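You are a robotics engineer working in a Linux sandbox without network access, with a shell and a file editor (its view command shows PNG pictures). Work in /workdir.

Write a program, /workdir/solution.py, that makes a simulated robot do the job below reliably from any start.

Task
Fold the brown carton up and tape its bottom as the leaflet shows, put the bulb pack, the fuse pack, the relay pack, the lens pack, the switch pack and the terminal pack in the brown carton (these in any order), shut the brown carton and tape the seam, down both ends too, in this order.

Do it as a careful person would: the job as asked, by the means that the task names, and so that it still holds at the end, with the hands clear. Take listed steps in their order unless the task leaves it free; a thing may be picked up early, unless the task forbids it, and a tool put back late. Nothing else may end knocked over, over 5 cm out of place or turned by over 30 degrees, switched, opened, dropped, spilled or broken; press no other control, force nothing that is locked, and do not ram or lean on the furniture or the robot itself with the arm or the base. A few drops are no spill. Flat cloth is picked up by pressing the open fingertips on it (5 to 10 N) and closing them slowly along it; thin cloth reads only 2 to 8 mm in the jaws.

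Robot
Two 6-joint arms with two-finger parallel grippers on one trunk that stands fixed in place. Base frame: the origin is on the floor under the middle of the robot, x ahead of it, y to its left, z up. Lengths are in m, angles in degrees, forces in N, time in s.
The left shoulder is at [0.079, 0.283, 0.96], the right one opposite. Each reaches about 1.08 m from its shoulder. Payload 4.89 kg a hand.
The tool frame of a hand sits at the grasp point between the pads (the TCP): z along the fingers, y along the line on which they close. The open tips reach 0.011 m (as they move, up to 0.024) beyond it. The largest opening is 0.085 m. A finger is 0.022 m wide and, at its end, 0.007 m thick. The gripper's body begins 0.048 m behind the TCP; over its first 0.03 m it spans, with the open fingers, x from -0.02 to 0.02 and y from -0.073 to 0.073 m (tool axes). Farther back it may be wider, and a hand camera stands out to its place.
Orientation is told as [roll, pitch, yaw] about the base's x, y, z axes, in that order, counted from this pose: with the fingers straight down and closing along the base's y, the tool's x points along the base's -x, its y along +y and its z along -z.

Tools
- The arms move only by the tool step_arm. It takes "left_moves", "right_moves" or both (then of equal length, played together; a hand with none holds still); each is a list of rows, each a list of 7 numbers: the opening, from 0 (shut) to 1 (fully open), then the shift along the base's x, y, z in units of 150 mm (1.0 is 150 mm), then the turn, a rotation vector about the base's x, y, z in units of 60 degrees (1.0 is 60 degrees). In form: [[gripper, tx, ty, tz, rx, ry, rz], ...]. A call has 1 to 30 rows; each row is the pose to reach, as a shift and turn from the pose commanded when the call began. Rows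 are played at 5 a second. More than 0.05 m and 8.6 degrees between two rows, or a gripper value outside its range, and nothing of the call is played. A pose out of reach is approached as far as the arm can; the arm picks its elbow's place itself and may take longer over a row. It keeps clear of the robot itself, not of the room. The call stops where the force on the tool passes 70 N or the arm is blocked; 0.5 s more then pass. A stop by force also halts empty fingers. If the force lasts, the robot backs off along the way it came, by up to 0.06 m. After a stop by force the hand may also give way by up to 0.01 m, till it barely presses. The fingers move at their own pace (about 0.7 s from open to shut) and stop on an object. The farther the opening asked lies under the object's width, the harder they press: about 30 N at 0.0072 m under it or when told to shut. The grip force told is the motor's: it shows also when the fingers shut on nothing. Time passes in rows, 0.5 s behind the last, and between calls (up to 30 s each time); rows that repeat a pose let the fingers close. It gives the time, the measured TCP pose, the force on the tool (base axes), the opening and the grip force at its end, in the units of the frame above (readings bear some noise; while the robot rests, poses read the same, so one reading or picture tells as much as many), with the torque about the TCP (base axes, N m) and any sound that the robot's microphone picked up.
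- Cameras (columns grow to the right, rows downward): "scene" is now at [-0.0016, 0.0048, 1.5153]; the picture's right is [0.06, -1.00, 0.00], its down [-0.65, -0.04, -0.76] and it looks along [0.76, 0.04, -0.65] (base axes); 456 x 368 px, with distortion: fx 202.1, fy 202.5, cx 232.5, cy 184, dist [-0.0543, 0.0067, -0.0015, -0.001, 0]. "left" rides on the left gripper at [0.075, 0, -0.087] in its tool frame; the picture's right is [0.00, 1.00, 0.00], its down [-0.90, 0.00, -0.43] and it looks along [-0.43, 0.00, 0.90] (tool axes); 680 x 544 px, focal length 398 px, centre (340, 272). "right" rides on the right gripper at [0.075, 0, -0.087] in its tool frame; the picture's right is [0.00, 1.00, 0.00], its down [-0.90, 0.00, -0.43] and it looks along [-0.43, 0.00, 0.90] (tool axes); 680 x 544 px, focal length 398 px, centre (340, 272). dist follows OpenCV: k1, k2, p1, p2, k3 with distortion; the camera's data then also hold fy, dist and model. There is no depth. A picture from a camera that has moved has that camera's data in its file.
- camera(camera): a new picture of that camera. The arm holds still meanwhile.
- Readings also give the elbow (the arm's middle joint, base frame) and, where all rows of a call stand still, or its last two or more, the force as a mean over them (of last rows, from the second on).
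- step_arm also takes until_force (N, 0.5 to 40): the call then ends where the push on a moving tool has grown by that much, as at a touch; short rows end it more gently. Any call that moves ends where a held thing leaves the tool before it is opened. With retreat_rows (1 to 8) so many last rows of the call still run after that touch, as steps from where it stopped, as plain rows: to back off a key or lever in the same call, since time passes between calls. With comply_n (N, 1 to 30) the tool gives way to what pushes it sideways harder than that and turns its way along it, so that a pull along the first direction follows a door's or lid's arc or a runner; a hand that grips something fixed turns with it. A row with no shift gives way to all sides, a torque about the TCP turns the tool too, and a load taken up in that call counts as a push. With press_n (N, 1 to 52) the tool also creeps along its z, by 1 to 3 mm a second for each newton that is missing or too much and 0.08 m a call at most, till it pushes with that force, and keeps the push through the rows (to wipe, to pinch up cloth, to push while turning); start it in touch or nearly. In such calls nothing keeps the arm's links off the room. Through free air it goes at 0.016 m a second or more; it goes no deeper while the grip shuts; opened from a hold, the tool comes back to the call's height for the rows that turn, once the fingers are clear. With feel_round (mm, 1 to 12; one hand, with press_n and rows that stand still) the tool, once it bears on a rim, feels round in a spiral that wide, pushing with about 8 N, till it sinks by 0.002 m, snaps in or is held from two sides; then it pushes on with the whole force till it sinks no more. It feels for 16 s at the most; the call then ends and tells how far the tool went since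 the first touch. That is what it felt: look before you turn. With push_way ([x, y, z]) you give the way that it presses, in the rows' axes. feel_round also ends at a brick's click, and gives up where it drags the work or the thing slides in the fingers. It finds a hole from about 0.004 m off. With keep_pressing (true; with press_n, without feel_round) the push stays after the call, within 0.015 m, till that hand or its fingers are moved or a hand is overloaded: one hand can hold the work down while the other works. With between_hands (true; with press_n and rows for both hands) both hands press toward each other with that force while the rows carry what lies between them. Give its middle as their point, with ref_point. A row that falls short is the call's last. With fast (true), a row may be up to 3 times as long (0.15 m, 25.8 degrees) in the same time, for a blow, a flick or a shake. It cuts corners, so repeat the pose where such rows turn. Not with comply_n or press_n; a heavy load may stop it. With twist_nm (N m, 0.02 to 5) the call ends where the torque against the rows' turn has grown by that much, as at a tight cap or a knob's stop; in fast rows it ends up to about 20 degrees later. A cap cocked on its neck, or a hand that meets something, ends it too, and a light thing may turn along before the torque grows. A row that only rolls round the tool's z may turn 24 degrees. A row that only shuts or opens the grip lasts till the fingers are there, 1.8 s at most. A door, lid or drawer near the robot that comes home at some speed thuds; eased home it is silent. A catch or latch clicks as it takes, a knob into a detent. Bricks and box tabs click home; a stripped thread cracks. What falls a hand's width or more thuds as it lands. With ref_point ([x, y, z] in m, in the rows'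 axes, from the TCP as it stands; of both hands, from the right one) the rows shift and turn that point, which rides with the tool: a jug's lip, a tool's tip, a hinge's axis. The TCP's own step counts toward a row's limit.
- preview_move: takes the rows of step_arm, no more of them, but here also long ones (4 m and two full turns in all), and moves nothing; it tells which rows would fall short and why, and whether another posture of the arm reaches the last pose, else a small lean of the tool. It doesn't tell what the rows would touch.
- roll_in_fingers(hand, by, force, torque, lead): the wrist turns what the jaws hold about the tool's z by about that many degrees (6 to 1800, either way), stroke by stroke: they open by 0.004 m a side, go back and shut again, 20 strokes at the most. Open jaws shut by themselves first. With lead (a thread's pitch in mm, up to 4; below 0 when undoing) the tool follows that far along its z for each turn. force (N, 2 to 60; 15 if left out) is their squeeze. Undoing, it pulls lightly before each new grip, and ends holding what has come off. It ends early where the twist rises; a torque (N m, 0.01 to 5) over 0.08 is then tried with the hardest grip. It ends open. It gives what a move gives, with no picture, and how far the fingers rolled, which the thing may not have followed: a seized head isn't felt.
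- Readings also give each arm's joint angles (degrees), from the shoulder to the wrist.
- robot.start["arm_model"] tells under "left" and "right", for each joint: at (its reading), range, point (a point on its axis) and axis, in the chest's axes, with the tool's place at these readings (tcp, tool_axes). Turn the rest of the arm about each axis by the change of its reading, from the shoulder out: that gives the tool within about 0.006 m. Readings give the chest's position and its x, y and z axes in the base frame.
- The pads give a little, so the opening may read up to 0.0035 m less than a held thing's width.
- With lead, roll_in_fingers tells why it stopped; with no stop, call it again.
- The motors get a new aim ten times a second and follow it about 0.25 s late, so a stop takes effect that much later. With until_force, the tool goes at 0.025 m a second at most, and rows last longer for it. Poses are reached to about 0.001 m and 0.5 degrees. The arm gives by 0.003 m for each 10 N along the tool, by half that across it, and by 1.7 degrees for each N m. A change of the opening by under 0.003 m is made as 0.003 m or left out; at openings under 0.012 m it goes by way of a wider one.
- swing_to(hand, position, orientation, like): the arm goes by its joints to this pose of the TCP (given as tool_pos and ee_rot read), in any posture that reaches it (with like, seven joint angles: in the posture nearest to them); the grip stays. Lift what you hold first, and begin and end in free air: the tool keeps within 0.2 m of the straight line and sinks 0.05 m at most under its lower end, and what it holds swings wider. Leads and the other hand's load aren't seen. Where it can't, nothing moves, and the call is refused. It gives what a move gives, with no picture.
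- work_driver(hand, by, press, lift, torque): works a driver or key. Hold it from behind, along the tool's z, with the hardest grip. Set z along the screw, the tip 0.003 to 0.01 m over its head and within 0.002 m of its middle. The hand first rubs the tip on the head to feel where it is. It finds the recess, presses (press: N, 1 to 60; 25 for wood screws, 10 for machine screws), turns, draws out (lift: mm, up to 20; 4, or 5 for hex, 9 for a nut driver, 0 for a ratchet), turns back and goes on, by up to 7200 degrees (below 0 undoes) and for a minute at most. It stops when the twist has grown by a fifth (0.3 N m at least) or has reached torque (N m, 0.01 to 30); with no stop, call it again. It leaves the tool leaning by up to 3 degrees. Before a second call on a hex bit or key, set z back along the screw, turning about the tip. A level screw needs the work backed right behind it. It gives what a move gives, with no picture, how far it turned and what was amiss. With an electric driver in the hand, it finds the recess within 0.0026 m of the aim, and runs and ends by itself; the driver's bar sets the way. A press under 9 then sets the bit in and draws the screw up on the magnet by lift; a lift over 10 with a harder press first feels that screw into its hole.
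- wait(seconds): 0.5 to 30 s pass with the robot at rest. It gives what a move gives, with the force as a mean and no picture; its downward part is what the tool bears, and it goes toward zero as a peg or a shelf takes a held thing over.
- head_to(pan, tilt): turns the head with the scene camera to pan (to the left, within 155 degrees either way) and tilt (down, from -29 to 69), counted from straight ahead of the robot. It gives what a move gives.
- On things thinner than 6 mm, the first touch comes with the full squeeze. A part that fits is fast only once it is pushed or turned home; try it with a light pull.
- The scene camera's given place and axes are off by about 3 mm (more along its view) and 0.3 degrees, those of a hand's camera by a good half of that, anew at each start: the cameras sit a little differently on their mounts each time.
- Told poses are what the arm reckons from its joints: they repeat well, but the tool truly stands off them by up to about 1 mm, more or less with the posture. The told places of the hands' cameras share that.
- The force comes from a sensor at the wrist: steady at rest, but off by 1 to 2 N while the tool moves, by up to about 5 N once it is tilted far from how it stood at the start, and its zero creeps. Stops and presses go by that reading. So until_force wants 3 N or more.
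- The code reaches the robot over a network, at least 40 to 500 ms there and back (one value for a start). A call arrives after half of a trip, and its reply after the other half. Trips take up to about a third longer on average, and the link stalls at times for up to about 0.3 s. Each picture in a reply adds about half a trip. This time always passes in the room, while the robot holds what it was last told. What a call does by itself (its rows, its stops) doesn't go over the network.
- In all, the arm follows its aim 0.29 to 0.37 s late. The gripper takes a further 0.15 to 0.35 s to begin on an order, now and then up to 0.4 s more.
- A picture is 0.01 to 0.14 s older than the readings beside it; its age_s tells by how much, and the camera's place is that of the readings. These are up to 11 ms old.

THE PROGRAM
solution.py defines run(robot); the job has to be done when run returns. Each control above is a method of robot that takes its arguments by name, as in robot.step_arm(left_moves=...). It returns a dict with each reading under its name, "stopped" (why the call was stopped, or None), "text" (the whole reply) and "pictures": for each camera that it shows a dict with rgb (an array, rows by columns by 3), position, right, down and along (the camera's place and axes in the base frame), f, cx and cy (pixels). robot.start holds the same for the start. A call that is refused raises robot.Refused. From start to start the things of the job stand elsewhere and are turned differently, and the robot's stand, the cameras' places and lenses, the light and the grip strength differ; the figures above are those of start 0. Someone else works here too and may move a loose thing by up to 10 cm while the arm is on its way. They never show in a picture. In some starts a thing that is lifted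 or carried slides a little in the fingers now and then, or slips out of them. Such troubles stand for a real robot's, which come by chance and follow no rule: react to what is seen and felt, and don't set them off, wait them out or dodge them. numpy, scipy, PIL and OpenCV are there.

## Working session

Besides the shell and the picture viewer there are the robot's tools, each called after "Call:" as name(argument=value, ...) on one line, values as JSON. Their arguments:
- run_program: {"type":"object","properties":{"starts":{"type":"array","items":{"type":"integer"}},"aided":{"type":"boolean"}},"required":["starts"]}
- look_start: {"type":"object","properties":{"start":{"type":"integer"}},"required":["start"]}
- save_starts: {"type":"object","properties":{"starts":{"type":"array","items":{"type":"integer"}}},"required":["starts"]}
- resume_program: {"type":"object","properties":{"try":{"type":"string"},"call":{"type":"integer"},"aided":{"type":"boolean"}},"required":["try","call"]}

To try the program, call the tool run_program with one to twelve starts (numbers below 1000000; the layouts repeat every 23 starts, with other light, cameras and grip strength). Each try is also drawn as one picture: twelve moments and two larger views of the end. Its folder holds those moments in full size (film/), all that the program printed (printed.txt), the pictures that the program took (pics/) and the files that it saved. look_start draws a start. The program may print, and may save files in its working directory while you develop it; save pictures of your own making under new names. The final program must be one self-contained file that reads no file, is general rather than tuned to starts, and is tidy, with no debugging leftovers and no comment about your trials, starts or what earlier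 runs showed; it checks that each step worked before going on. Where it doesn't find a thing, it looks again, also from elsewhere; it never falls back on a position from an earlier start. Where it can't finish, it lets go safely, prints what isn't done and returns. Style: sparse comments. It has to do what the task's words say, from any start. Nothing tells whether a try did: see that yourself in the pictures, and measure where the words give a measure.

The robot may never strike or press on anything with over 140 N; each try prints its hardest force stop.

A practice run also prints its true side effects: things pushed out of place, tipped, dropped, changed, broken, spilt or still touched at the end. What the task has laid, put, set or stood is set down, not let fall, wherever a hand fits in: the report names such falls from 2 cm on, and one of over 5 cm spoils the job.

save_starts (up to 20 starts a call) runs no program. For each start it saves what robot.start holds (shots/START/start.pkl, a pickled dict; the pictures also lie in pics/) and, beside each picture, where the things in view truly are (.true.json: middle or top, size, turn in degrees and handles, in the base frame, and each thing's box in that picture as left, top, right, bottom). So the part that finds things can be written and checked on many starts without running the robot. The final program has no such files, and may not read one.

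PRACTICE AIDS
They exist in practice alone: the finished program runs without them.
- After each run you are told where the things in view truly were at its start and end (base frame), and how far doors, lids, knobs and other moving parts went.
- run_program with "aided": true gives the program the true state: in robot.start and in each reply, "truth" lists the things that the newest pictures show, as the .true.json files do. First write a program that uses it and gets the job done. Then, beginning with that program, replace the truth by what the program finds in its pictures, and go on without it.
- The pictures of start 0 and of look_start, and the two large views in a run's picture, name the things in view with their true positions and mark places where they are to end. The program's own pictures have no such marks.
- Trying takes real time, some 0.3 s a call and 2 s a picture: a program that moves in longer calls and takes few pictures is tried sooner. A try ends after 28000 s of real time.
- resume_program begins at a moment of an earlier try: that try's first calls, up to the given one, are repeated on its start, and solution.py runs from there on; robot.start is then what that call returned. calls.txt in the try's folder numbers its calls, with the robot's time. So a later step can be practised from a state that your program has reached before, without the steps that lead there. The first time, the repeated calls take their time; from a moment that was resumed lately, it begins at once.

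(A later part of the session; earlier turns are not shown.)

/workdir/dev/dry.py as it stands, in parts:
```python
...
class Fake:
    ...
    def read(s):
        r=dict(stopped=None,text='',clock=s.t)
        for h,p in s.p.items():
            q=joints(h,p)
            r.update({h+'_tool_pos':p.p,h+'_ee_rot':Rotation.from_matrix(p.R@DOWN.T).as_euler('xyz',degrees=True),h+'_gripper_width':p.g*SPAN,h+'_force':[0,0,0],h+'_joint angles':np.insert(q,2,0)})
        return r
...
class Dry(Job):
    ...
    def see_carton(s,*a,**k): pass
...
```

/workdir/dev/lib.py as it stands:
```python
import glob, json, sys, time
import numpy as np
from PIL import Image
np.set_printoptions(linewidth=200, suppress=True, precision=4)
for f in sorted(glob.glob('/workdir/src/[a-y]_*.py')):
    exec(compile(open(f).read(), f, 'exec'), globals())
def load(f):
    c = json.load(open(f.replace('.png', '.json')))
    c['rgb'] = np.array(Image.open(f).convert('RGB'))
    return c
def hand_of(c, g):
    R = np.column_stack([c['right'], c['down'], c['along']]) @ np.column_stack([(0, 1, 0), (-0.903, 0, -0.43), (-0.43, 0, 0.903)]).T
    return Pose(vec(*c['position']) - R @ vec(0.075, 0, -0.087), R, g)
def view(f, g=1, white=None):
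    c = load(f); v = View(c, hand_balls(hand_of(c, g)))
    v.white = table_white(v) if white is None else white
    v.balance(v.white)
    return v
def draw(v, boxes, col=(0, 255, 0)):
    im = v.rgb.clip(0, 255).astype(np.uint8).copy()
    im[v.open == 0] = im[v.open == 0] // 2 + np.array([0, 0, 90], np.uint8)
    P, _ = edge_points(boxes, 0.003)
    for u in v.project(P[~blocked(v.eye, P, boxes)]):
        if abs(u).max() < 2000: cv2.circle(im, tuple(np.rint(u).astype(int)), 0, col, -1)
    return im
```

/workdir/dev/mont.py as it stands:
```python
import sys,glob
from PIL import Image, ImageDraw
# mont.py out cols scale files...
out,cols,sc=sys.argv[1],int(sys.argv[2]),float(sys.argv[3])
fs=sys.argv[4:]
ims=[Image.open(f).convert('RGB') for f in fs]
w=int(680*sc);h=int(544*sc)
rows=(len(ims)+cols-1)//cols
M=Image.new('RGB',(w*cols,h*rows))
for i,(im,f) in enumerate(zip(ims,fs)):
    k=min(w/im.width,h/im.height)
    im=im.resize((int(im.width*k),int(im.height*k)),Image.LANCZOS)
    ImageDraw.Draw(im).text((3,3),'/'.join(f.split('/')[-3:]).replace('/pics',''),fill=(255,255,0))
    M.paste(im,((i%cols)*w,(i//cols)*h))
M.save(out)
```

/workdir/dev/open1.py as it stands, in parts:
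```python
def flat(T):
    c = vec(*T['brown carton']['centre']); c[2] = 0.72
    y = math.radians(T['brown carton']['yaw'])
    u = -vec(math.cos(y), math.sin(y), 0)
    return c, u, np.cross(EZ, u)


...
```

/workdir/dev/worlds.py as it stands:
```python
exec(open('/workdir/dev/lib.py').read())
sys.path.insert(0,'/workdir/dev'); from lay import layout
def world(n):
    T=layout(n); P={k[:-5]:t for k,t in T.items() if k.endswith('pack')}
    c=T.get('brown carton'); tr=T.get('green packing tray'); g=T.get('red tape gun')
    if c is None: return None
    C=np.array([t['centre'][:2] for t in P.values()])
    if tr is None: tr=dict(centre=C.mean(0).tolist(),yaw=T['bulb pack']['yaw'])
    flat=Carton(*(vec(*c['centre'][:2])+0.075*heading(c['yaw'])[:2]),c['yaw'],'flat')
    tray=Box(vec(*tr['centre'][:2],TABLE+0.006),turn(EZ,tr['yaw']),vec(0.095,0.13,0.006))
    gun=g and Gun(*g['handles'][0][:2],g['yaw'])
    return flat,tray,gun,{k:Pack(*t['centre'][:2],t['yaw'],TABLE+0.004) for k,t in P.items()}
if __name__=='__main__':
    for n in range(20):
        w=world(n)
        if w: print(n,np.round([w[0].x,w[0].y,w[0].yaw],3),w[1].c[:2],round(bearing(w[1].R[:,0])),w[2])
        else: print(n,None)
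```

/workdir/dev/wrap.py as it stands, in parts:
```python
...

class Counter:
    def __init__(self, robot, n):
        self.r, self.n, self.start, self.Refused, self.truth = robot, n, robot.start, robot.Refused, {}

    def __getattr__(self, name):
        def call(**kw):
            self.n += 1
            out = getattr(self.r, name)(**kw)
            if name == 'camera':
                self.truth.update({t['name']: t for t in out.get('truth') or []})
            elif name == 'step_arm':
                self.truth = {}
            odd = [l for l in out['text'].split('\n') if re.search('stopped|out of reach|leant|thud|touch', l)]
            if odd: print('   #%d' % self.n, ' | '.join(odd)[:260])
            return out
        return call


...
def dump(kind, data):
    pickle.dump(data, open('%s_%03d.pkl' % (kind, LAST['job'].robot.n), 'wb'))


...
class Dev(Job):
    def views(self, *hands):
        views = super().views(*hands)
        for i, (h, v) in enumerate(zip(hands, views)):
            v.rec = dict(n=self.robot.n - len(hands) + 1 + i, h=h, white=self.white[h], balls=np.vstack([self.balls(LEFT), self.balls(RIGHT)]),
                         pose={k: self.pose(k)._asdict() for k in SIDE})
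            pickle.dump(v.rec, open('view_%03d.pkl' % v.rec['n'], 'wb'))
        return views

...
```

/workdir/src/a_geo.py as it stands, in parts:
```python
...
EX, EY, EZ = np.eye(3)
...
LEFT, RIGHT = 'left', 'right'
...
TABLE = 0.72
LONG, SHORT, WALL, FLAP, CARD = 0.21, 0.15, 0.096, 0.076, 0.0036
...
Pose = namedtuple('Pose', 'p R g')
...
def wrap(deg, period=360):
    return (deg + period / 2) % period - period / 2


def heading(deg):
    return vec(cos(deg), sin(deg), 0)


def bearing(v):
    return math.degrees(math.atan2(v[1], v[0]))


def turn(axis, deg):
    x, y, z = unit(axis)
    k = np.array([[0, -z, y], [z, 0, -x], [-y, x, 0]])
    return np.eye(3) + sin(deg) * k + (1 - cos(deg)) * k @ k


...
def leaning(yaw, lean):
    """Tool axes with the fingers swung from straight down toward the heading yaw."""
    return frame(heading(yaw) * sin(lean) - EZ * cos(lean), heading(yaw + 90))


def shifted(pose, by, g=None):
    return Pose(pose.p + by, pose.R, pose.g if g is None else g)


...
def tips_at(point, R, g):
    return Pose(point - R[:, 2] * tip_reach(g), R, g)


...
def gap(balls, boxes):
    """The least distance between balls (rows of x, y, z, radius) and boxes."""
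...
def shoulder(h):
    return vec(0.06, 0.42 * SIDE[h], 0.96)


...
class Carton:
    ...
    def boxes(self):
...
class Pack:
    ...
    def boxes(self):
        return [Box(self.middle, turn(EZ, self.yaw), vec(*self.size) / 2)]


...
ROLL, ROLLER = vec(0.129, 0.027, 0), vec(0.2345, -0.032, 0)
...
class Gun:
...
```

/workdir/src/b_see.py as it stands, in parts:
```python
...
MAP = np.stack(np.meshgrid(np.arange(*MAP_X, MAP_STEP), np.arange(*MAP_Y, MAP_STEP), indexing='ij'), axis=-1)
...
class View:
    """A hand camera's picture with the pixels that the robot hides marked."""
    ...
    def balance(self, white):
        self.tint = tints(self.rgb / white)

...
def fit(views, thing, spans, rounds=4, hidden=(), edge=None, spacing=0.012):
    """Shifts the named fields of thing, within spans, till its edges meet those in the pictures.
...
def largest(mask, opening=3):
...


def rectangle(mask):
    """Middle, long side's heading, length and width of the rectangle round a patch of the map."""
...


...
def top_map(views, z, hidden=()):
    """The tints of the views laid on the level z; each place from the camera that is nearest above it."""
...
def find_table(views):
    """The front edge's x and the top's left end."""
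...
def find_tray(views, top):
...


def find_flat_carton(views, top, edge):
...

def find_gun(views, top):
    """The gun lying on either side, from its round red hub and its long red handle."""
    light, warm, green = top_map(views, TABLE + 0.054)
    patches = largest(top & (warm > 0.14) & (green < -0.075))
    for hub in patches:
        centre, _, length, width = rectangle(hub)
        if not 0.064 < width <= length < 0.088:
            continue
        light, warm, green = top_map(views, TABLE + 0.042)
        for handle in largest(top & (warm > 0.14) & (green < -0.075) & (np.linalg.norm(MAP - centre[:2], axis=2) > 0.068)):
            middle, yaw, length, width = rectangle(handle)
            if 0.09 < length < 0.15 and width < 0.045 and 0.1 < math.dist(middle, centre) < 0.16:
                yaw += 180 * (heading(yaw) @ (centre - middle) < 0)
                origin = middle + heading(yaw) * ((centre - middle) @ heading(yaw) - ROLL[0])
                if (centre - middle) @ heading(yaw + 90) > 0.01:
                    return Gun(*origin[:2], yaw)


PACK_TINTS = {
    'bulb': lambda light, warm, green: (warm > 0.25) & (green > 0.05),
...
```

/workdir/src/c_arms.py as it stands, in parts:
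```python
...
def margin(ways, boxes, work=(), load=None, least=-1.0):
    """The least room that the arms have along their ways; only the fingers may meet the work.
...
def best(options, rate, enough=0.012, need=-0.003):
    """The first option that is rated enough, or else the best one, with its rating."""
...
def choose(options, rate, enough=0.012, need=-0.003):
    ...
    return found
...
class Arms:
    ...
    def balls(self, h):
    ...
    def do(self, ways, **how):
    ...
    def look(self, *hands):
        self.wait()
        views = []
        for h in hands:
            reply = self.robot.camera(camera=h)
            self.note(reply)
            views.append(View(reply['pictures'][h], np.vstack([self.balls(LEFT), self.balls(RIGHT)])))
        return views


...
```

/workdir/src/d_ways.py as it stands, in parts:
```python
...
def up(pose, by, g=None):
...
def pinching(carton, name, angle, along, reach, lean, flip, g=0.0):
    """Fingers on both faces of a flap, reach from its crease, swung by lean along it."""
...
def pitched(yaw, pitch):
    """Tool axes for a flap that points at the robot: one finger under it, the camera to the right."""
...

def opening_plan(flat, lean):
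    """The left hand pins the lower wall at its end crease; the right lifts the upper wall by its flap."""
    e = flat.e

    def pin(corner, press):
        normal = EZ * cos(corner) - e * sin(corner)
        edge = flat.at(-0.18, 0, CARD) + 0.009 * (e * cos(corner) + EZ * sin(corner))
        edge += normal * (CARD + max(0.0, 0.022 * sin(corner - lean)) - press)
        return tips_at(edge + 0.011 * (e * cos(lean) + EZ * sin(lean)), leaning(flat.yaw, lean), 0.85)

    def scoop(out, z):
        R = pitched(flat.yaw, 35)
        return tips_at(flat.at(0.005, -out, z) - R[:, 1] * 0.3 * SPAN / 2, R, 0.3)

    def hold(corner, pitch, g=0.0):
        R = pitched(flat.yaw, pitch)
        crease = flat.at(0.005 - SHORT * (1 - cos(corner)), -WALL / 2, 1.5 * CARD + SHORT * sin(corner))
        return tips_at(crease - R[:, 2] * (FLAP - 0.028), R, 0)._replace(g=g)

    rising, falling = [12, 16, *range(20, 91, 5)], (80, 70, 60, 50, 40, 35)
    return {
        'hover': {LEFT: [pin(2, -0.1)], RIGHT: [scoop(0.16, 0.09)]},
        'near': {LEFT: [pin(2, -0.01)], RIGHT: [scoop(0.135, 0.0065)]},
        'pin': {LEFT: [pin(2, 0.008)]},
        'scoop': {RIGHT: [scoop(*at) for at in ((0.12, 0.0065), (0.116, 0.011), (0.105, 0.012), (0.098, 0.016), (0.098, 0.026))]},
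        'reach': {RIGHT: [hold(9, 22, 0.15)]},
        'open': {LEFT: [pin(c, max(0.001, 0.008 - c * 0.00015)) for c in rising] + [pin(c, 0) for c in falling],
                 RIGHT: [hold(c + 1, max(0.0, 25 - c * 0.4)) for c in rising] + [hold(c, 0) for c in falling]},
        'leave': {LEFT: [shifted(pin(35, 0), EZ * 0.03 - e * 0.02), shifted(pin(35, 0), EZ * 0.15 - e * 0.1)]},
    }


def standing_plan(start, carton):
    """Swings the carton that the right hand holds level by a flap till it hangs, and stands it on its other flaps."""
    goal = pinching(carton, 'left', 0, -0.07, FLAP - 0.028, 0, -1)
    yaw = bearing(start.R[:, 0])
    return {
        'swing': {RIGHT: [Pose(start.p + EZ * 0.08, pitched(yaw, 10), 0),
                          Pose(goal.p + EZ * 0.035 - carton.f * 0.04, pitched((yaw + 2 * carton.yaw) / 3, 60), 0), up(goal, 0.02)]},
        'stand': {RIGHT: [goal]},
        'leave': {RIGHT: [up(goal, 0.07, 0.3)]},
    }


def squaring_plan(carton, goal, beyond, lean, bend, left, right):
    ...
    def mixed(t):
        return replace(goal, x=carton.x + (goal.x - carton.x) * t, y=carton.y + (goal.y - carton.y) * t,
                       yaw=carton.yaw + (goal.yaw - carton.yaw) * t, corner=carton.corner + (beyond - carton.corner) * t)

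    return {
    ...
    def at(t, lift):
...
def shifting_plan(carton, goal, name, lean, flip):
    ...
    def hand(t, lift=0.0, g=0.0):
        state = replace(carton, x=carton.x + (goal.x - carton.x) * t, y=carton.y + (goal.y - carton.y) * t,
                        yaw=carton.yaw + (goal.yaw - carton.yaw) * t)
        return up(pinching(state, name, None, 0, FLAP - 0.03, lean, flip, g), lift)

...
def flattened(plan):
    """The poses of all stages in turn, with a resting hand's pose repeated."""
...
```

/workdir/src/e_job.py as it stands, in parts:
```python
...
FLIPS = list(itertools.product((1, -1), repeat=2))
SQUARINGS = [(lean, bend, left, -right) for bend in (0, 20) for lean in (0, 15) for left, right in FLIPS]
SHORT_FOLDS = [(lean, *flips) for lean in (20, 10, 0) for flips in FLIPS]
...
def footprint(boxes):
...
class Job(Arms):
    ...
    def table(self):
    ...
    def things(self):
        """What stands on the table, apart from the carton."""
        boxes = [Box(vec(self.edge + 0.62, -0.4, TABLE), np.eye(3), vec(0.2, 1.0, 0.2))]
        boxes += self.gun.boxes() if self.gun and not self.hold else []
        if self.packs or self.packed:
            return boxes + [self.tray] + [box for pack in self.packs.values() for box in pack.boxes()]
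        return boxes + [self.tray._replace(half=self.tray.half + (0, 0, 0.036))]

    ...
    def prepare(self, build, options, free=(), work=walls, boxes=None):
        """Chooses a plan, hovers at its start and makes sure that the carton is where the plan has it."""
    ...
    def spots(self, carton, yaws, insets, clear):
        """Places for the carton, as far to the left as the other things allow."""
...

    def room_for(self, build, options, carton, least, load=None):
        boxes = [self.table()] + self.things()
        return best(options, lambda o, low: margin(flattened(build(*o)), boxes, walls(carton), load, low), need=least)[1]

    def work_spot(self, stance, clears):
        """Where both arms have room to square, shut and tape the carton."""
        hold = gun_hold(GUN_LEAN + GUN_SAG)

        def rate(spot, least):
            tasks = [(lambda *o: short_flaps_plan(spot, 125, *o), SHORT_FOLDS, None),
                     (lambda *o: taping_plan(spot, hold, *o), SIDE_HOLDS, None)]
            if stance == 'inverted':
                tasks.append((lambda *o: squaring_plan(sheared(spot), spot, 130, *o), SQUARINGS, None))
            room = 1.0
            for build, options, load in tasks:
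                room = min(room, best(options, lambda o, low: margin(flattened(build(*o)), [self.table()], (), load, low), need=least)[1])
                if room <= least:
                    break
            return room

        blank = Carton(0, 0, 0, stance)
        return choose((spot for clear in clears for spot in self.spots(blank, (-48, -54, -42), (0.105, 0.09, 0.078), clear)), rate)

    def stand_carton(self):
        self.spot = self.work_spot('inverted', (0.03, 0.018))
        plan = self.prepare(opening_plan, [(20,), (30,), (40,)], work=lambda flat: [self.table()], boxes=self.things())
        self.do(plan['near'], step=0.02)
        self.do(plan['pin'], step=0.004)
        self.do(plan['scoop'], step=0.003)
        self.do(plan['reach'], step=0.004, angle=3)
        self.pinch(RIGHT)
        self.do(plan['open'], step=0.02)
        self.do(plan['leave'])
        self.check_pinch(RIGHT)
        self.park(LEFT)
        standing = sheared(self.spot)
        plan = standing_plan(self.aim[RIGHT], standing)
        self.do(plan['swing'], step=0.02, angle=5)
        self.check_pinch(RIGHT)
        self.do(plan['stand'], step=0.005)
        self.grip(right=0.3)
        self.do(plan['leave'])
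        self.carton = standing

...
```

```bash
cd /workdir; python3 - <<'E'
s=open('src/d_ways.py').read()
s=s.replace("def opening_plan(flat, lean):","def opening_plan(flat, lean, pitch):")
s=s.replace("""    def hold(corner, pitch, g=0.0):
        R = pitched(flat.yaw, pitch)""","""    def hold(corner, g=0.0):
        R = pitched(flat.yaw, max(pitch, 25.5 - corner * 0.4) if corner < 35 or g else pitch)""")
s=s.replace("""    def hold(corner, g=0.0):
        R = pitched(flat.yaw, max(pitch, 25.5 - corner * 0.4) if corner < 35 or g else pitch)""","""    def hold(corner, slope, g=0.0):
        R = pitched(flat.yaw, max(pitch, slope))""")
s=s.replace("hold(c + 1, max(0.0, 25 - c * 0.4))","hold(c + 1, 25 - c * 0.4)")
s=s.replace("'hover': {LEFT: [pin(2, -0.1)],","'hover': {LEFT: [shifted(pin(2, -0.06), homeward * 0.04)],")
s=s.replace("[shifted(pin(35, 0), EZ * 0.03 - e * 0.02), shifted(pin(35, 0), EZ * 0.15 - e * 0.1)]","[shifted(pin(35, 0), EZ * 0.03 - e * 0.01 + homeward * 0.015), shifted(pin(35, 0), EZ * 0.1 + homeward * 0.08)]")
s=s.replace("""    e = flat.e

    def pin(""","""    e, homeward = flat.e, heading(bearing(shoulder(LEFT) - flat.middle))

    def pin(""")
s=s.replace("Pose(start.p + EZ * 0.08, pitched(yaw, 10), 0)","Pose(start.p + EZ * 0.085, pitched(yaw, 20), 0)")
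open('src/d_ways.py','w').write(s)
s=open('src/e_job.py').read()
s=s.replace("return boxes + [self.tray._replace(half=self.tray.half + (0, 0, 0.036))]","return boxes + [self.tray, self.tray._replace(half=self.tray.half + (-0.02, -0.02, 0.03))]")
s=s.replace("[(20,), (30,), (40,)], work","OPENINGS, work")
s=s.replace("SQUARINGS =","OPENINGS = list(itertools.product((20, 28, 36), (0, 10, 20)))\nSQUARINGS =",1)
open('src/e_job.py','w').write(s)
E
python3 dev/dry.py stand_carton,square_carton,seal,turn_over,open_wide,seal
```

```text
0 ok seal(0.10 -0.14 -48) turn(0.10 -0.14 -88) open(0.10 -0.14 -48) seal(0.10 -0.14 -48) t429 calls 154 cpu 2
1 ok seal(0.10 -0.18 -48) turn(0.10 -0.16 -88) open(0.10 -0.20 -48) seal(0.10 -0.20 -48) t436 calls 155 cpu 2
2 FAIL Failed('there is no room for the arms') ['stand_carton:166', 'prepare:113', 'choose:58']
5 ok seal(0.10 -0.18 -48) turn(0.10 -0.18 -88) open(0.10 -0.20 -48) seal(0.10 -0.20 -48) t438 calls 155 cpu 2
6 FAIL Failed('there is no room for the arms') ['stand_carton:166', 'prepare:113', 'choose:58']
7 ok seal(0.10 -0.14 -48) turn(0.10 -0.14 -88) open(0.10 -0.14 -48) seal(0.10 -0.14 -48) t431 calls 157 cpu 2
8 ok seal(0.10 -0.16 -48) turn(0.10 -0.15 -96) open(0.10 -0.18 -48) seal(0.10 -0.18 -48) t438 calls 156 cpu 2
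9 ok seal(0.10 -0.14 -48) turn(0.10 -0.14 -88) open(0.10 -0.14 -48) seal(0.10 -0.14 -48) t431 calls 157 cpu 2
10 ok seal(0.10 -0.14 -48) turn(0.10 -0.14 -88) open(0.10 -0.15 -48) seal(0.10 -0.15 -48) t436 calls 156 cpu 2
11 ok seal(0.10 -0.19 -48) turn(0.10 -0.19 -88) open(0.10 -0.21 -48) seal(0.10 -0.21 -48) t439 calls 155 cpu 2
12 ok seal(0.10 -0.14 -48) turn(0.10 -0.18 -88) open(0.10 -0.15 -48) seal(0.10 -0.15 -48) t434 calls 153 cpu 2
13 ok seal(0.10 -0.14 -48) turn(0.10 -0.14 -88) open(0.10 -0.14 -48) seal(0.10 -0.14 -48) t428 calls 154 cpu 2
14 ok seal(0.10 -0.14 -48) turn(0.10 -0.14 -88) open(0.10 -0.15 -48) seal(0.10 -0.15 -48) t436 calls 157 cpu 2
15 ok seal(0.10 -0.16 -48) turn(0.10 -0.14 -88) open(0.10 -0.18 -48) seal(0.10 -0.18 -48) t430 calls 153 cpu 2
16 FAIL Failed('there is no room for the arms') ['stand_carton:166', 'prepare:113', 'choose:58']
17 ok seal(0.10 -0.18 -48) turn(0.10 -0.22 -88) open(0.10 -0.21 -48) seal(0.10 -0.21 -48) t444 calls 160 cpu 2
19 ok seal(0.10 -0.17 -48) turn(0.10 -0.17 -88) open(0.10 -0.19 -48) seal(0.10 -0.19 -48) t442 calls 156 cpu 2
```

```bash
cd /workdir; python3 - <<'E'
s=open('src/d_ways.py').read()
s=s.replace('''def opening_plan(flat''','''def blended(carton, goal, t):
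    return replace(carton, x=carton.x + (goal.x - carton.x) * t, y=carton.y + (goal.y - carton.y) * t,
                   yaw=carton.yaw + (goal.yaw - carton.yaw) * t)


def dragging_plan(flat, goal):
    """The open right hand presses on the flat carton and slides it to goal."""
    way = [tips_at(blended(flat, goal, t).at(0, 0, 2 * CARD - 0.002), leaning(blended(flat, goal, t).yaw + 90, 0), 1) for t in np.linspace(0, 1, 6)]
    return {'hover': {RIGHT: [up(way[0], 0.12)]}, 'near': {RIGHT: [up(way[0], 0.015)]}, 'drag': {RIGHT: way},
            'leave': {RIGHT: [up(way[-1], 0.12)]}}


def opening_plan(flat''')
s=s.replace('''        return replace(goal, x=carton.x + (goal.x - carton.x) * t, y=carton.y + (goal.y - carton.y) * t,
                       yaw=carton.yaw + (goal.yaw - carton.yaw) * t, corner=carton.corner + (beyond - carton.corner) * t)
''','''        return replace(blended(carton, goal, t), corner=carton.corner + (beyond - carton.corner) * t)
''')
s=s.replace('''        state = replace(carton, x=carton.x + (goal.x - carton.x) * t, y=carton.y + (goal.y - carton.y) * t,
                        yaw=carton.yaw + (goal.yaw - carton.yaw) * t)
        return up(pinching(state, name''','''        return up(pinching(blended(carton, goal, t), name''')
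open('src/d_ways.py','w').write(s)
s=open('src/e_job.py').read()
old=s[s.index("    def room_for("):s.index("    def work_spot(")]
s=s.replace(old,'')
s=s.replace('''    def stand_carton(self):
''','''    def draw_carton_near(self):
        """Slides the flat carton to where both hands reach it, if it does not lie there."""
        flat, things = self.carton, self.things()

        def rate(place, least):
            if gap(footprint(blended(flat, place, 0.5).boxes()), things) < 0:
                return -1.0
            return best(OPENINGS, lambda o, low: margin(flattened(opening_plan(place, *o)), things, [self.table()], least=low), 0.008, least)[1]

        if rate(flat, -1.0) < 0.004:
            goal = choose(self.spots(flat, (np.clip(flat.yaw, -100, -75), -90, -80), (0.12, 0.14, 0.1), 0.025), rate, 0.008)
            plan = self.prepare(lambda carton: dragging_plan(carton, goal), [()])
            self.do(plan['near'])
            self.do(plan['drag'], step=0.005)
            self.do(plan['leave'])
            self.carton = goal
            self.see_carton([RIGHT], far=0.025)

    def stand_carton(self):
        self.draw_carton_near()
''')
open('src/e_job.py','w').write(s)
E
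python3 dev/dry.py stand_carton,square_carton,seal,turn_over,open_wide,seal 2,6,16,10; dev/build survey,stand_carton,square_carton,seal,turn_over,open_wide
```

```text
2 ok seal(0.08 -0.26 -54) turn(0.10 -0.24 -80) open(0.10 -0.28 -48) seal(0.10 -0.28 -48) t454 calls 162 cpu 4
6 ok seal(0.08 -0.24 -48) turn(0.10 -0.28 -88) open(0.10 -0.30 -48) seal(0.10 -0.30 -48) t454 calls 162 cpu 3
16 ok seal(0.10 -0.21 -48) turn(0.10 -0.20 -88) open(0.10 -0.23 -48) seal(0.10 -0.23 -48) t454 calls 163 cpu 2
10 ok seal(0.10 -0.14 -48) turn(0.10 -0.14 -88) open(0.10 -0.15 -48) seal(0.10 -0.15 -48) t438 calls 159 cpu 1
1613 lines
```

Call:
run_program(starts=[0], aided=true)

```text
start 0: the program crashed; ended at 10 s after 4 calls; force stops 0; side effects: none; picture: runs/032_start0/film.png
truly, at the start (base frame, m): brown carton middle [0.843, -0.094, 0.722], turned -97.0 degrees; bulb pack middle [0.807, 0.234, 0.742], turned -99.0 degrees; brown carton inside top [0.802, -0.089, 0.798], turned -97.0 degrees; fuse pack middle [0.79, 0.15, 0.742], turned -104.0 degrees; relay pack middle [0.885, 0.219, 0.742], turned -100.0 degrees; lens pack middle [0.869, 0.135, 0.742], turned -97.0 degrees; switch pack middle [0.964, 0.204, 0.742], turned -103.0 degrees; terminal pack middle [0.947, 0.12, 0.742], turned -101.0 degrees; brown carton back bottom flap middle [0.74, -0.232, 0.731], turned to 0.0 degrees (shut 90.0, open 0.0); brown carton right bottom flap middle [0.74, -0.263, 0.724], turned to -0.0 degrees (shut 90.0, open 0.0); brown carton front bottom flap middle [0.758, -0.083, 0.722], turned to 0.0 degrees (shut 90.0, open 0.0); brown carton left bottom flap middle [0.765, -0.054, 0.728], turned to 0.0 degrees (shut 90.0, open 0.0); brown carton back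 wall middle [0.826, -0.242, 0.731], turned to 178.0 degrees (shut 90.0, open 0.0); green packing tray middle [0.877, 0.177, 0.726], turned -101.0 degrees; brown carton left wall middle [0.847, -0.064, 0.728], turned to 2.0 degrees (shut 90.0, open 0.0); brown carton back top flap middle [0.911, -0.253, 0.731], turned to 0.0 degrees (shut 90.0, open 0.0)
truly, at the end (base frame, m): brown carton middle [0.843, -0.094, 0.722], turned -97.0 degrees; bulb pack middle [0.807, 0.234, 0.742], turned -99.0 degrees; brown carton inside top [0.802, -0.089, 0.798], turned -97.0 degrees; fuse pack middle [0.79, 0.15, 0.742], turned -104.0 degrees; relay pack middle [0.885, 0.219, 0.742], turned -100.0 degrees; lens pack middle [0.869, 0.135, 0.742], turned -97.0 degrees; switch pack middle [0.964, 0.204, 0.742], turned -103.0 degrees; terminal pack middle [0.947, 0.12, 0.742], turned -101.0 degrees
truly, parts that move: brown carton back bottom flap turns from 90 (shut) to 0 (open) degrees: 0 at the start, 0 to 0 on the way, 0 at the end; brown carton right bottom flap turns from 90 (shut) to 0 (open) degrees: -0 at the start, -0 to -0 on the way, -0 at the end; brown carton front bottom flap turns from 90 (shut) to 0 (open) degrees: 0 at the start, 0 to 0 on the way, 0 at the end; brown carton left bottom flap turns from 90 (shut) to 0 (open) degrees: 0 at the start, 0 to 0 on the way, 0 at the end; brown carton back wall turns from 90 (shut) to 0 (open) degrees: 178 at the start, 178 to 178 on the way, 178 at the end; brown carton left wall turns from 90 (shut) to 0 (open) degrees: 2 at the start, 2 to 2 on the way, 2 at the end; brown carton back top flap turns from 90 (shut) to 0 (open) degrees: 0 at the start, 0 to 0 on the way, 0 at the end; brown carton front top flap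 turns from 90 (shut) to 0 (open) degrees: 0 at the start, 0 to 0 on the way, 0 at the end
Traceback (most recent call last):
  File "solution.py", line 1601, in run
    script(job)
    ~~~~~~^^^^^
  File "solution.py", line 1608, in script
    job.survey()
    ~~~~~~~~~~^^
  File "solution.py", line 1186, in survey
    views += self.overview(poses)
             ~~~~~~~~~~~~~^^^^^^^
  File "solution.py", line 1181, in overview
    return self.views(LEFT, RIGHT)
           ~~~~~~~~~~^^^^^^^^^^^^^
  File "solution.py", line 1569, in views
    views = super().views(*hands)
  File "solution.py", line 1172, in views
    views = self.look(*hands)
  File "solution.py", line 814, in look
    views.append(View(reply['pictures'][h], np.vstack([self.balls(LEFT), self.balls(RIGHT)])))
                                                       ~~~~~~~~~~^^^^^^
  File "solution.py", line 730, in balls
    return arm_balls(h, self.angles(h), self.pose(h), self.load[h])
                        ~~~~~~~~~~~^^^
  File "solution.py", line 727, in angles
    return np.delete(vec(*self.reading[h + '_joint angles']), 2)
                          ~~~~~~~~~~~~^^^^^^^^^^^^^^^^^^^^^
KeyError: 'left_joint angles'

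During handling of the above exception, another exception occurred:

Traceback (most recent call last):
  File "solution.py", line 1603, in run
    job.show('failed')
    ~~~~~~~~^^^^^^^^^^
  File "solution.py", line 1581, in show
    print('   #%d %s' % (self.robot.n, tag), ' '.join('%s F%s w%.4f' % (h[0], self.reading[h + '_force'], self.width(h)) for h in SIDE))
                                             ~~~~~~~~^^^^^^^^^^^^^^^^^^^^^^^^^^^^^^^^^^^^^^^^^^^^^^^^^^^^^^^^^^^^^^^^^^^^^^^^^^^^^^^^^^
  File "solution.py", line 1581, in <genexpr>
    print('   #%d %s' % (self.robot.n, tag), ' '.join('%s F%s w%.4f' % (h[0], self.reading[h + '_force'], self.width(h)) for h in SIDE))
                                                                              ~~~~~~~~~~~~^^^^^^^^^^^^^^
KeyError: 'left_force'
```

```bash
cd /workdir; python3 - <<'E'
s=open('src/c_arms.py').read()
old=s[s.index("        views = []\n"):s.index("REST = ")]
s=s.replace(old,'''        balls = np.vstack([self.balls(LEFT), self.balls(RIGHT)])
        return [View(self.robot.camera(camera=h)['pictures'][h], balls) for h in hands]


''')
open('src/c_arms.py','w').write(s)
E
dev/build survey,stand_carton,square_carton,seal,turn_over,open_wide
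```

```text
1609 lines
```

Call:
run_program(starts=[0], aided=true)

```text
start 0: the program ran to its end; ended at 128 s after 52 calls; force stops 0; side effects: none; picture: runs/033_start0/film.png
truly, at the start (base frame, m): brown carton middle [0.843, -0.094, 0.722], turned -97.0 degrees; bulb pack middle [0.807, 0.234, 0.742], turned -99.0 degrees; brown carton inside top [0.802, -0.089, 0.798], turned -97.0 degrees; fuse pack middle [0.79, 0.15, 0.742], turned -104.0 degrees; relay pack middle [0.885, 0.219, 0.742], turned -100.0 degrees; lens pack middle [0.869, 0.135, 0.742], turned -97.0 degrees; switch pack middle [0.964, 0.204, 0.742], turned -103.0 degrees; terminal pack middle [0.947, 0.12, 0.742], turned -101.0 degrees; brown carton back bottom flap middle [0.74, -0.232, 0.731], turned to 0.0 degrees (shut 90.0, open 0.0); brown carton right bottom flap middle [0.74, -0.263, 0.724], turned to -0.0 degrees (shut 90.0, open 0.0); brown carton front bottom flap middle [0.758, -0.083, 0.722], turned to 0.0 degrees (shut 90.0, open 0.0); brown carton left bottom flap middle [0.765, -0.054, 0.728], turned to 0.0 degrees (shut 90.0, open 0.0); brown carton back wall middle [0.826, -0.242, 0.731], turned to 178.0 degrees (shut 90.0, open 0.0); green packing tray middle [0.877, 0.177, 0.726], turned -101.0 degrees; brown carton left wall middle [0.847, -0.064, 0.728], turned to 2.0 degrees (shut 90.0, open 0.0); brown carton back top flap middle [0.911, -0.253, 0.731], turned to 0.0 degrees (shut 90.0, open 0.0)
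truly, at the end (base frame, m): brown carton middle [0.727, -0.066, 0.844], turned -49.0 degrees; bulb pack middle [0.807, 0.234, 0.742], turned -99.0 degrees; fuse pack middle [0.79, 0.15, 0.742], turned -104.0 degrees; relay pack middle [0.885, 0.219, 0.742], turned -100.0 degrees; lens pack middle [0.869, 0.135, 0.742], turned -97.0 degrees; switch pack middle [0.964, 0.204, 0.742], turned -103.0 degrees; terminal pack middle [0.947, 0.12, 0.742], turned -101.0 degrees; brown carton front bottom flap middle [0.727, -0.065, 0.93], turned to 0.5 degrees (shut 90.0, open 0.0); brown carton right bottom flap middle [0.866, -0.172, 0.926], turned to -0.0 degrees (shut 90.0, open 0.0); brown carton left bottom flap middle [0.73, -0.01, 0.926], turned to 0.0 degrees (shut 90.0, open 0.0); brown carton back bottom flap middle [0.871, -0.115, 0.93], turned to -3.5 degrees (shut 90.0, open 0.0); brown carton right wall middle [0.866, -0.172, 0.844], turned to 28.1 degrees (shut 90.0, open 0.0); brown carton left wall middle [0.73, -0.01, 0.844], turned to 28.1 degrees (shut 90.0, open 0.0); brown carton back wall middle [0.87, -0.117, 0.844], turned to 151.9 degrees (shut 90.0, open 0.0); brown carton right top flap middle [0.866, -0.172, 0.762], turned to -0.0 degrees (shut 90.0, open 0.0); brown carton left top flap middle [0.73, -0.009, 0.762], turned to -1.4 degrees (shut 90.0, open 0.0)
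truly, parts that move: brown carton back bottom flap turns from 90 (shut) to 0 (open) degrees: 0 at the start, -18.9 to 0.4 on the way, -3.5 at the end; brown carton right bottom flap turns from 90 (shut) to 0 (open) degrees: -0 at the start, -0 to -0 on the way, -0 at the end; brown carton front bottom flap turns from 90 (shut) to 0 (open) degrees: 0 at the start, 0 to 0.5 on the way, 0.5 at the end; brown carton left bottom flap turns from 90 (shut) to 0 (open) degrees: 0 at the start, 0 to 0 on the way, 0 at the end; brown carton back wall turns from 90 (shut) to 0 (open) degrees: 178 at the start, 92.5 to 178 on the way, 151.9 at the end; brown carton left wall turns from 90 (shut) to 0 (open) degrees: 2 at the start, 2 to 87.5 on the way, 28.1 at the end; brown carton back top flap turns from 90 (shut) to 0 (open) degrees: 0 at the start, 0 to 0.1 on the way, 0.1 at the end; brown carton front top flap turns from 90 (shut) to 0 (open) degrees: 0 at the start, 0 to 4.6 on the way, 1.5 at the end
== #15 t33 stand_carton fla(0.8351 -0.1681 -96.4 c90 n0 f0 r0 l0)
   #18 see fla(0.8322 -0.1713 -97.7 c90 n0 f0 r0 l0) q0.65 err e3.0 f-0.3 yaw-0.7 bbf=0 btf=0 fbf=0 ftf=0 lbf=0 ltf=0 lw=2
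   #24 see fla(0.8012 -0.1361 -88.9 c90 n0 f0 r0 l0) q0.62 err e-1.9 f-3.2 yaw1.1 bbf=0 btf=0 fbf=0 ftf=0 lbf=0 ltf=0 lw=2
   #30 see fla(0.8018 -0.1406 -89.3 c90 n0 f0 r0 l0) q0.88 err e2.6 f-2.2 yaw0.7 bbf=0 fbf=0 ftf=0 lbf=0 ltf=0 lw=2 rbf=-0
   #37 stopped in row 17 (left hand): the held thing left the tool; the commanded pose is now the measured one
== #44 t101 square_carton inv(0.7730 -0.1289 -48.0 c30 n0 f0 r0 l0)
   #52 see inv(0.7828 -0.1169 -43.9 c45 n0 f0 r0 l0) q0.10 err e6.3 f-29.1 yaw5.1 bbf=-4 fbf=0 ftf=2 lbf=0 ltf=-1 lw=28 rbf=-0 rtf=-0
   #52 failed l F[-0.1, 0.4, -0.1] w0.0253 r F[-0.1, -0.6, -0.2] w0.0259
           ~~~~~~~~~~~~~~~~~~^^^^^^^^^^^^^^^
  File "solution.py", line 1294, in square_carton
    plan = self.prepare(lambda carton, *o: squaring_plan(carton, self.spot, beyond, *o), SQUARINGS, ('corner',))
  File "solution.py", line 1208, in prepare
    self.see_carton(hover, free)
    ~~~~~~~~~~~~~~~^^^^^^^^^^^^^
  File "solution.py", line 1197, in see_carton
    raise Failed('the carton is not where it was')
<run_path>.Failed: the carton is not where it was

== #52 t127 end inv(0.7730 -0.1289 -48.0 c30 n0 f0 r0 l0)
```

```bash
cd /workdir; ls runs/033_start0 runs/033_start0/pics | tr '\n' ' '; cd runs/033_start0/pics; python3 ../../../dev/mont.py /tmp/m.png 3 0.66 018_right.png 024_right.png 029_left.png 030_right.png 051_left.png 052_right.png
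```

```text
runs/033_start0: calls.txt film film.png fit_018.pkl fit_024.pkl fit_030.pkl fit_052.pkl pics printed.txt solution.py state_015.pkl state_044.pkl state_052.pkl view_004.pkl view_005.pkl view_009.pkl view_010.pkl view_014.pkl view_015.pkl view_018.pkl view_024.pkl view_029.pkl view_030.pkl view_051.pkl view_052.pkl  runs/033_start0/pics: 000_left.json 000_left.png 000_right.json 000_right.png 000_scene.json 000_scene.png 005_left.json 005_left.png 006_right.json 006_right.png 011_left.json 011_left.png 012_right.json 012_right.png 019_left.json 019_left.png 020_right.json 020_right.png 024_right.json 024_right.png 031_right.json 031_right.png 038_left.json 038_left.png 039_right.json 039_right.png 069_left.json 069_left.png 070_right.json 070_right.png Traceback (most recent call last):
  File "/workdir/runs/033_start0/pics/../../../dev/mont.py", line 6, in <module>
    ims=[Image.open(f).convert('RGB') for f in fs]
         ~~~~~~~~~~^^^
    fp = builtins.open(filename, "rb")
FileNotFoundError: [Errno 2] No such file or directory: '018_right.png'
```

View /tmp/m.png

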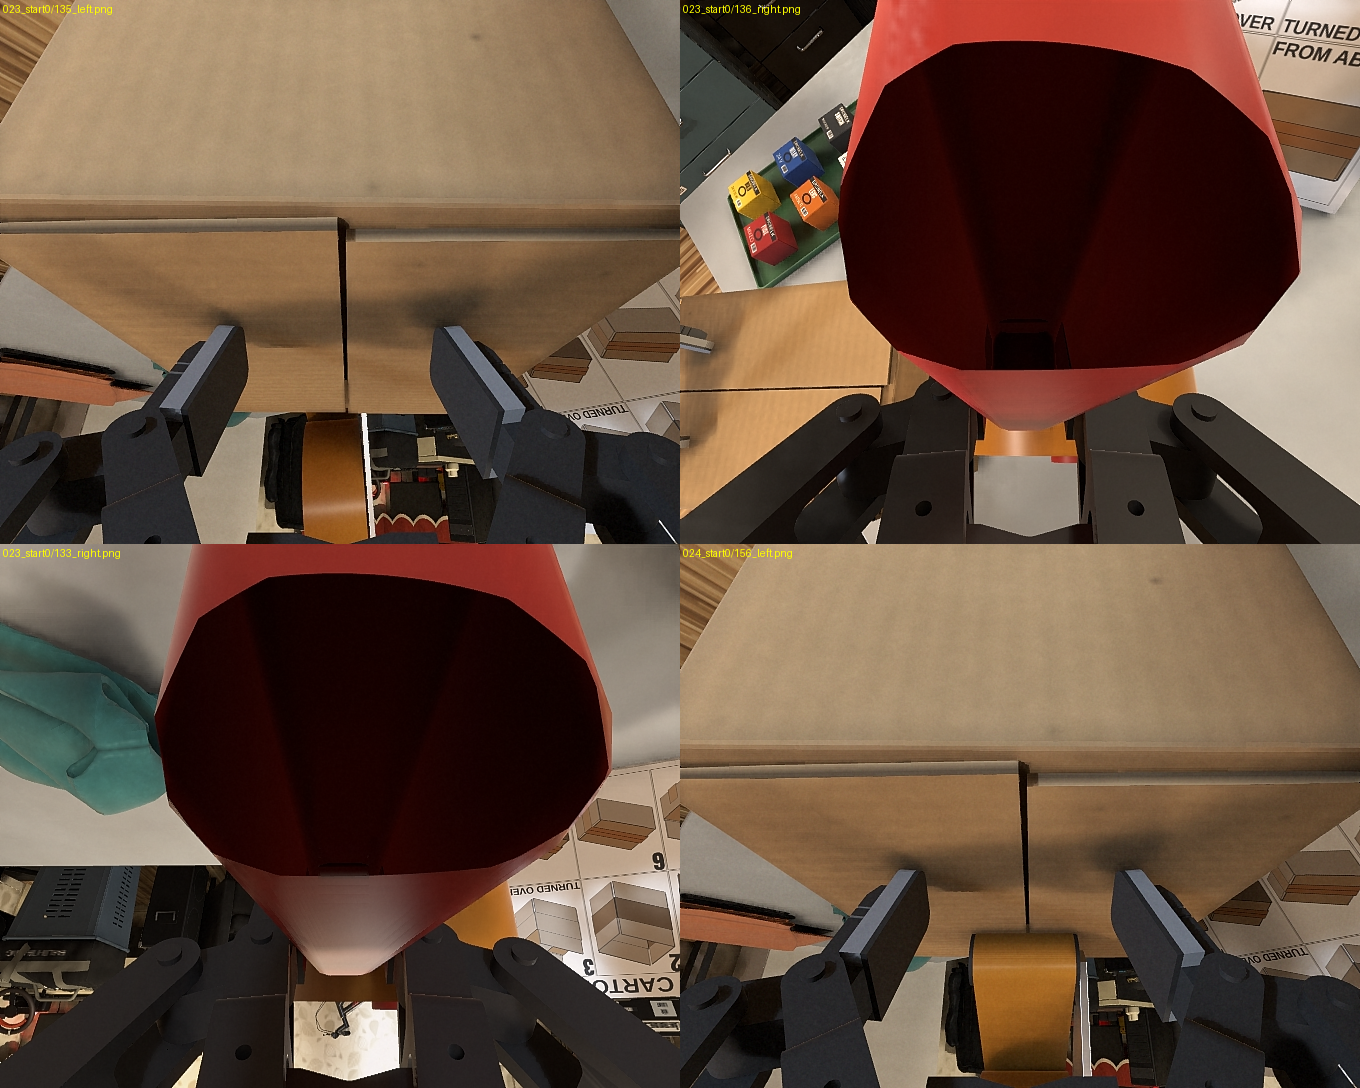

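```bash
cd /workdir; head -12 runs/033_start0/calls.txt | cut -c1-150; tail -5 runs/033_start0/calls.txt | cut -c1-150; cd runs/033_start0/pics; python3 ../../../dev/mont.py /tmp/m.png 3 0.66 005_left.png 006_right.png 031_right.png 038_left.png 039_right.png 069_left.png 070_right.png 011_left.png 012_right.png
```

```text
1 4.2 s step_arm
2 8.8 s step_arm
3 9.9 s wait
4 10.0 s camera
5 10.2 s camera
6 15.3 s step_arm
7 18.9 s step_arm
8 20.1 s wait
9 20.2 s camera
10 20.4 s camera
11 27.2 s step_arm
12 31.6 s step_arm
48 123.8 s step_arm
49 126.0 s step_arm
50 127.2 s wait
51 127.3 s camera
52 127.5 s camera
```

View /tmp/m.png

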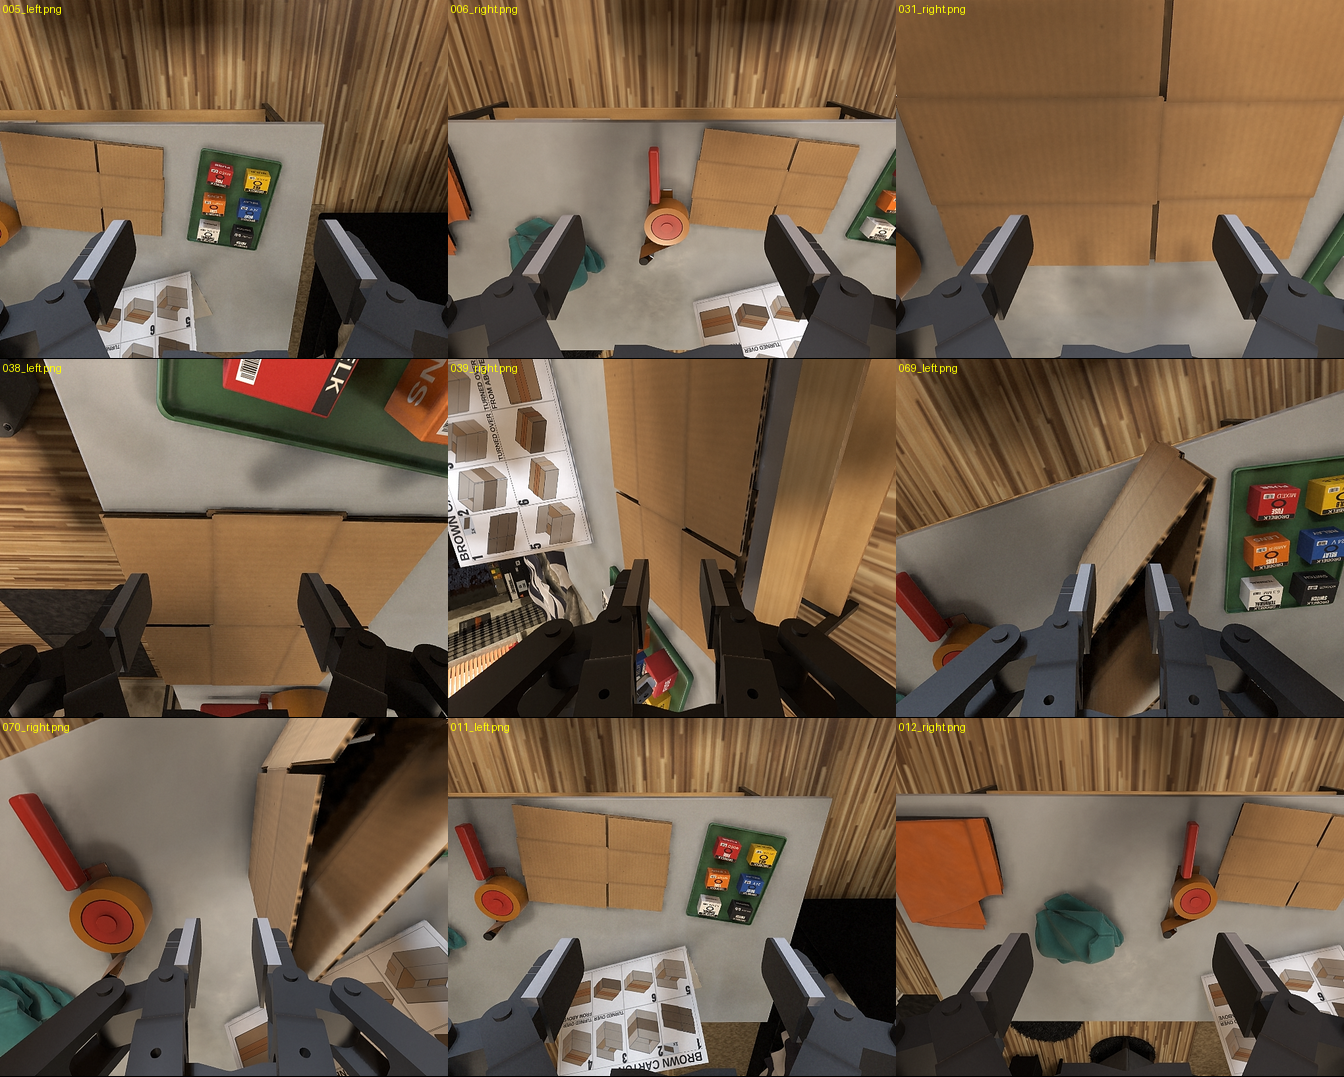

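```bash
cd /workdir; python3 - <<'E'
s=open('src/b_see.py').read()
old=s[s.index('def find_gun('):s.index('PACK_TINTS =')]
new='''def fit_gun(views, guess, far):
    handle, quality = fit(views, Handle(guess.x, guess.y, guess.yaw), dict(x=far, y=far, yaw=far * 500), 4, guess.boxes()[1:], spacing=0.006)
    return Gun(handle.x, handle.y, handle.yaw), quality


def find_gun(views, top):
    """The gun from its long red handle, with the roll beyond one end and to the left of it."""
    for view in views:
        light, warm, green = top_map([view], TABLE + 0.04)
        for patch in largest(top & (warm > 0.12) & (green < -0.075)):
            middle, yaw, length, width = rectangle(patch)
            if 0.1 < length < 0.16 and 0.015 < width < 0.055:
                for way in (yaw, yaw + 180):
                    roll = np.linalg.norm(MAP - (middle + turn(EZ, way) @ ROLL)[:2], axis=2) < 0.045
                    if (warm[roll] > 0.08).mean() > 0.75 and (green[roll] < -0.035).mean() > 0.25:
                        gun, quality = fit_gun(views, Gun(*middle[:2], wrap(way)), 0.015)
                        if quality > 0.6:
                            return gun


'''
s=s.replace(old,new)
open('src/b_see.py','w').write(s)
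s=open('src/a_geo.py').read()
s+='''

class Handle(Gun):
    def boxes(self):
        return super().boxes()[:1]
'''
open('src/a_geo.py','w').write(s)
s=open('dev/wrap.py').read()
s=s.replace("""            v.rec = dict(n=""","""            v.rec = dict(pic=self.robot.pics[-len(hands) + i], n=""").replace("""            pickle.dump(v.rec, open('view_%03d.pkl' % v.rec['n'], 'wb'))""","""            pickle.dump(v.rec, open('view_%03d.pkl' % v.rec['n'], 'wb')); v.rec = v.rec['n']""")
s=s.replace("            if name == 'camera':\n","            if name == 'camera':\n                self.pics = self.pics[-1:] + [dict(out['pictures'][kw['camera']])]\n").replace("class Counter:\n","class Counter:\n    pics = []\n")
open('dev/wrap.py','w').write(s)
E
cat >> dev/lib.py <<'E'
import pickle
def rec_view(run, n):
    r = pickle.load(open('/workdir/runs/%s/view_%03d.pkl' % (run, n), 'rb'))
    v = View(r['pic'], r['balls']); v.balance(r['white']); v.rec = r
    return v
def sheet(ims, cols, scale=0.66, out='/tmp/m.png'):
    ims = [cv2.resize(i, None, fx=scale, fy=scale, interpolation=cv2.INTER_AREA) for i in ims]
    ims += [ims[0] * 0] * (-len(ims) % cols)
    Image.fromarray(np.vstack([np.hstack(ims[i:i + cols]) for i in range(0, len(ims), cols)])).save(out)
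E
cat > /tmp/t7.py <<'E'
exec(open('/workdir/dev/lib.py').read())
S={n:sorted(glob.glob(f'/workdir/runs/031_start{n}/pics/00[1-9]*.png')) for n in (2,6,9,11,12,13,16,17)}
S['a']=['/workdir/runs/033_start0/pics/'+f for f in('005_left.png','006_right.png')]
S['b']=['/workdir/runs/033_start0/pics/'+f for f in('011_left.png','012_right.png')]
ims=[]
for n,F in S.items():
    V=[view(f) for f in F]
    edge,end=find_table(V)
    top=(MAP[...,0]>edge+0.004)&(MAP[...,0]<edge+0.45)&(MAP[...,1]<end-0.004)
    tray=find_tray(V,top); c=find_flat_carton(V,top,edge); g=find_gun(V,top)
    print(n,'%.3f'%edge,tray and tray.c[:2],c and np.round([c.x,c.y,c.yaw],3),g and np.round([g.x,g.y,g.yaw,fit_gun(V,g,0.003)[1]],3))
    if not c or not tray or not g:
        light,warm,green=top_map(V,TABLE+0.008)
        card = top & (warm > 0.11) & (warm < 0.32) & (np.abs(green) < 0.04)
        for p in largest(cv2.morphologyEx(card.astype(np.uint8), cv2.MORPH_CLOSE, np.ones((3, 3))), 11)[:1]: print('   card',rectangle(p))
        for p in largest(top & (green > 0.06) & (warm > -0.1) & (warm < 0.12))[:2]: print('   tray',rectangle(p))
E
python3 /tmp/t7.py
```

```text
2 0.676 [0.861  0.0085] [  0.854  -0.344 -89.942] [ 0.791 -0.671 11.53   0.885]
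6 0.676 [0.8794 0.0062] [  0.841  -0.377 -97.254] [ 0.783 -0.677 17.496  0.877]
9 0.676 [0.9127 0.1671] [  0.841  -0.224 -90.89 ] [ 0.824 -0.517 11.148  0.854]
11 0.584 [0.7088 0.103 ] [  0.732  -0.287 -78.365] [ 0.683 -0.575  8.396  0.89 ]
12 0.584 [0.7994 0.0672] [  0.717  -0.331 -85.477] [ 0.711 -0.675 18.401  0.905]
13 0.630 [0.8266 0.23  ] [  0.82   -0.134 -44.519] [ 0.737 -0.517 17.134  0.892]
16 0.678 [0.8774 0.0384] [  0.859  -0.307 -97.511] [ 0.794 -0.682 19.329  0.882]
17 0.676 [0.8897 0.0631] [  0.855  -0.292 -90.015] [ 0.791 -0.621 10.48   0.899]
a 0.676 [0.8801 0.1777] [  0.835  -0.168 -96.413] [ 0.791 -0.439 -0.035  0.923]
b 0.678 [0.8803 0.1772] [  0.836  -0.168 -96.981] [ 0.794 -0.44   1.291  0.886]
```

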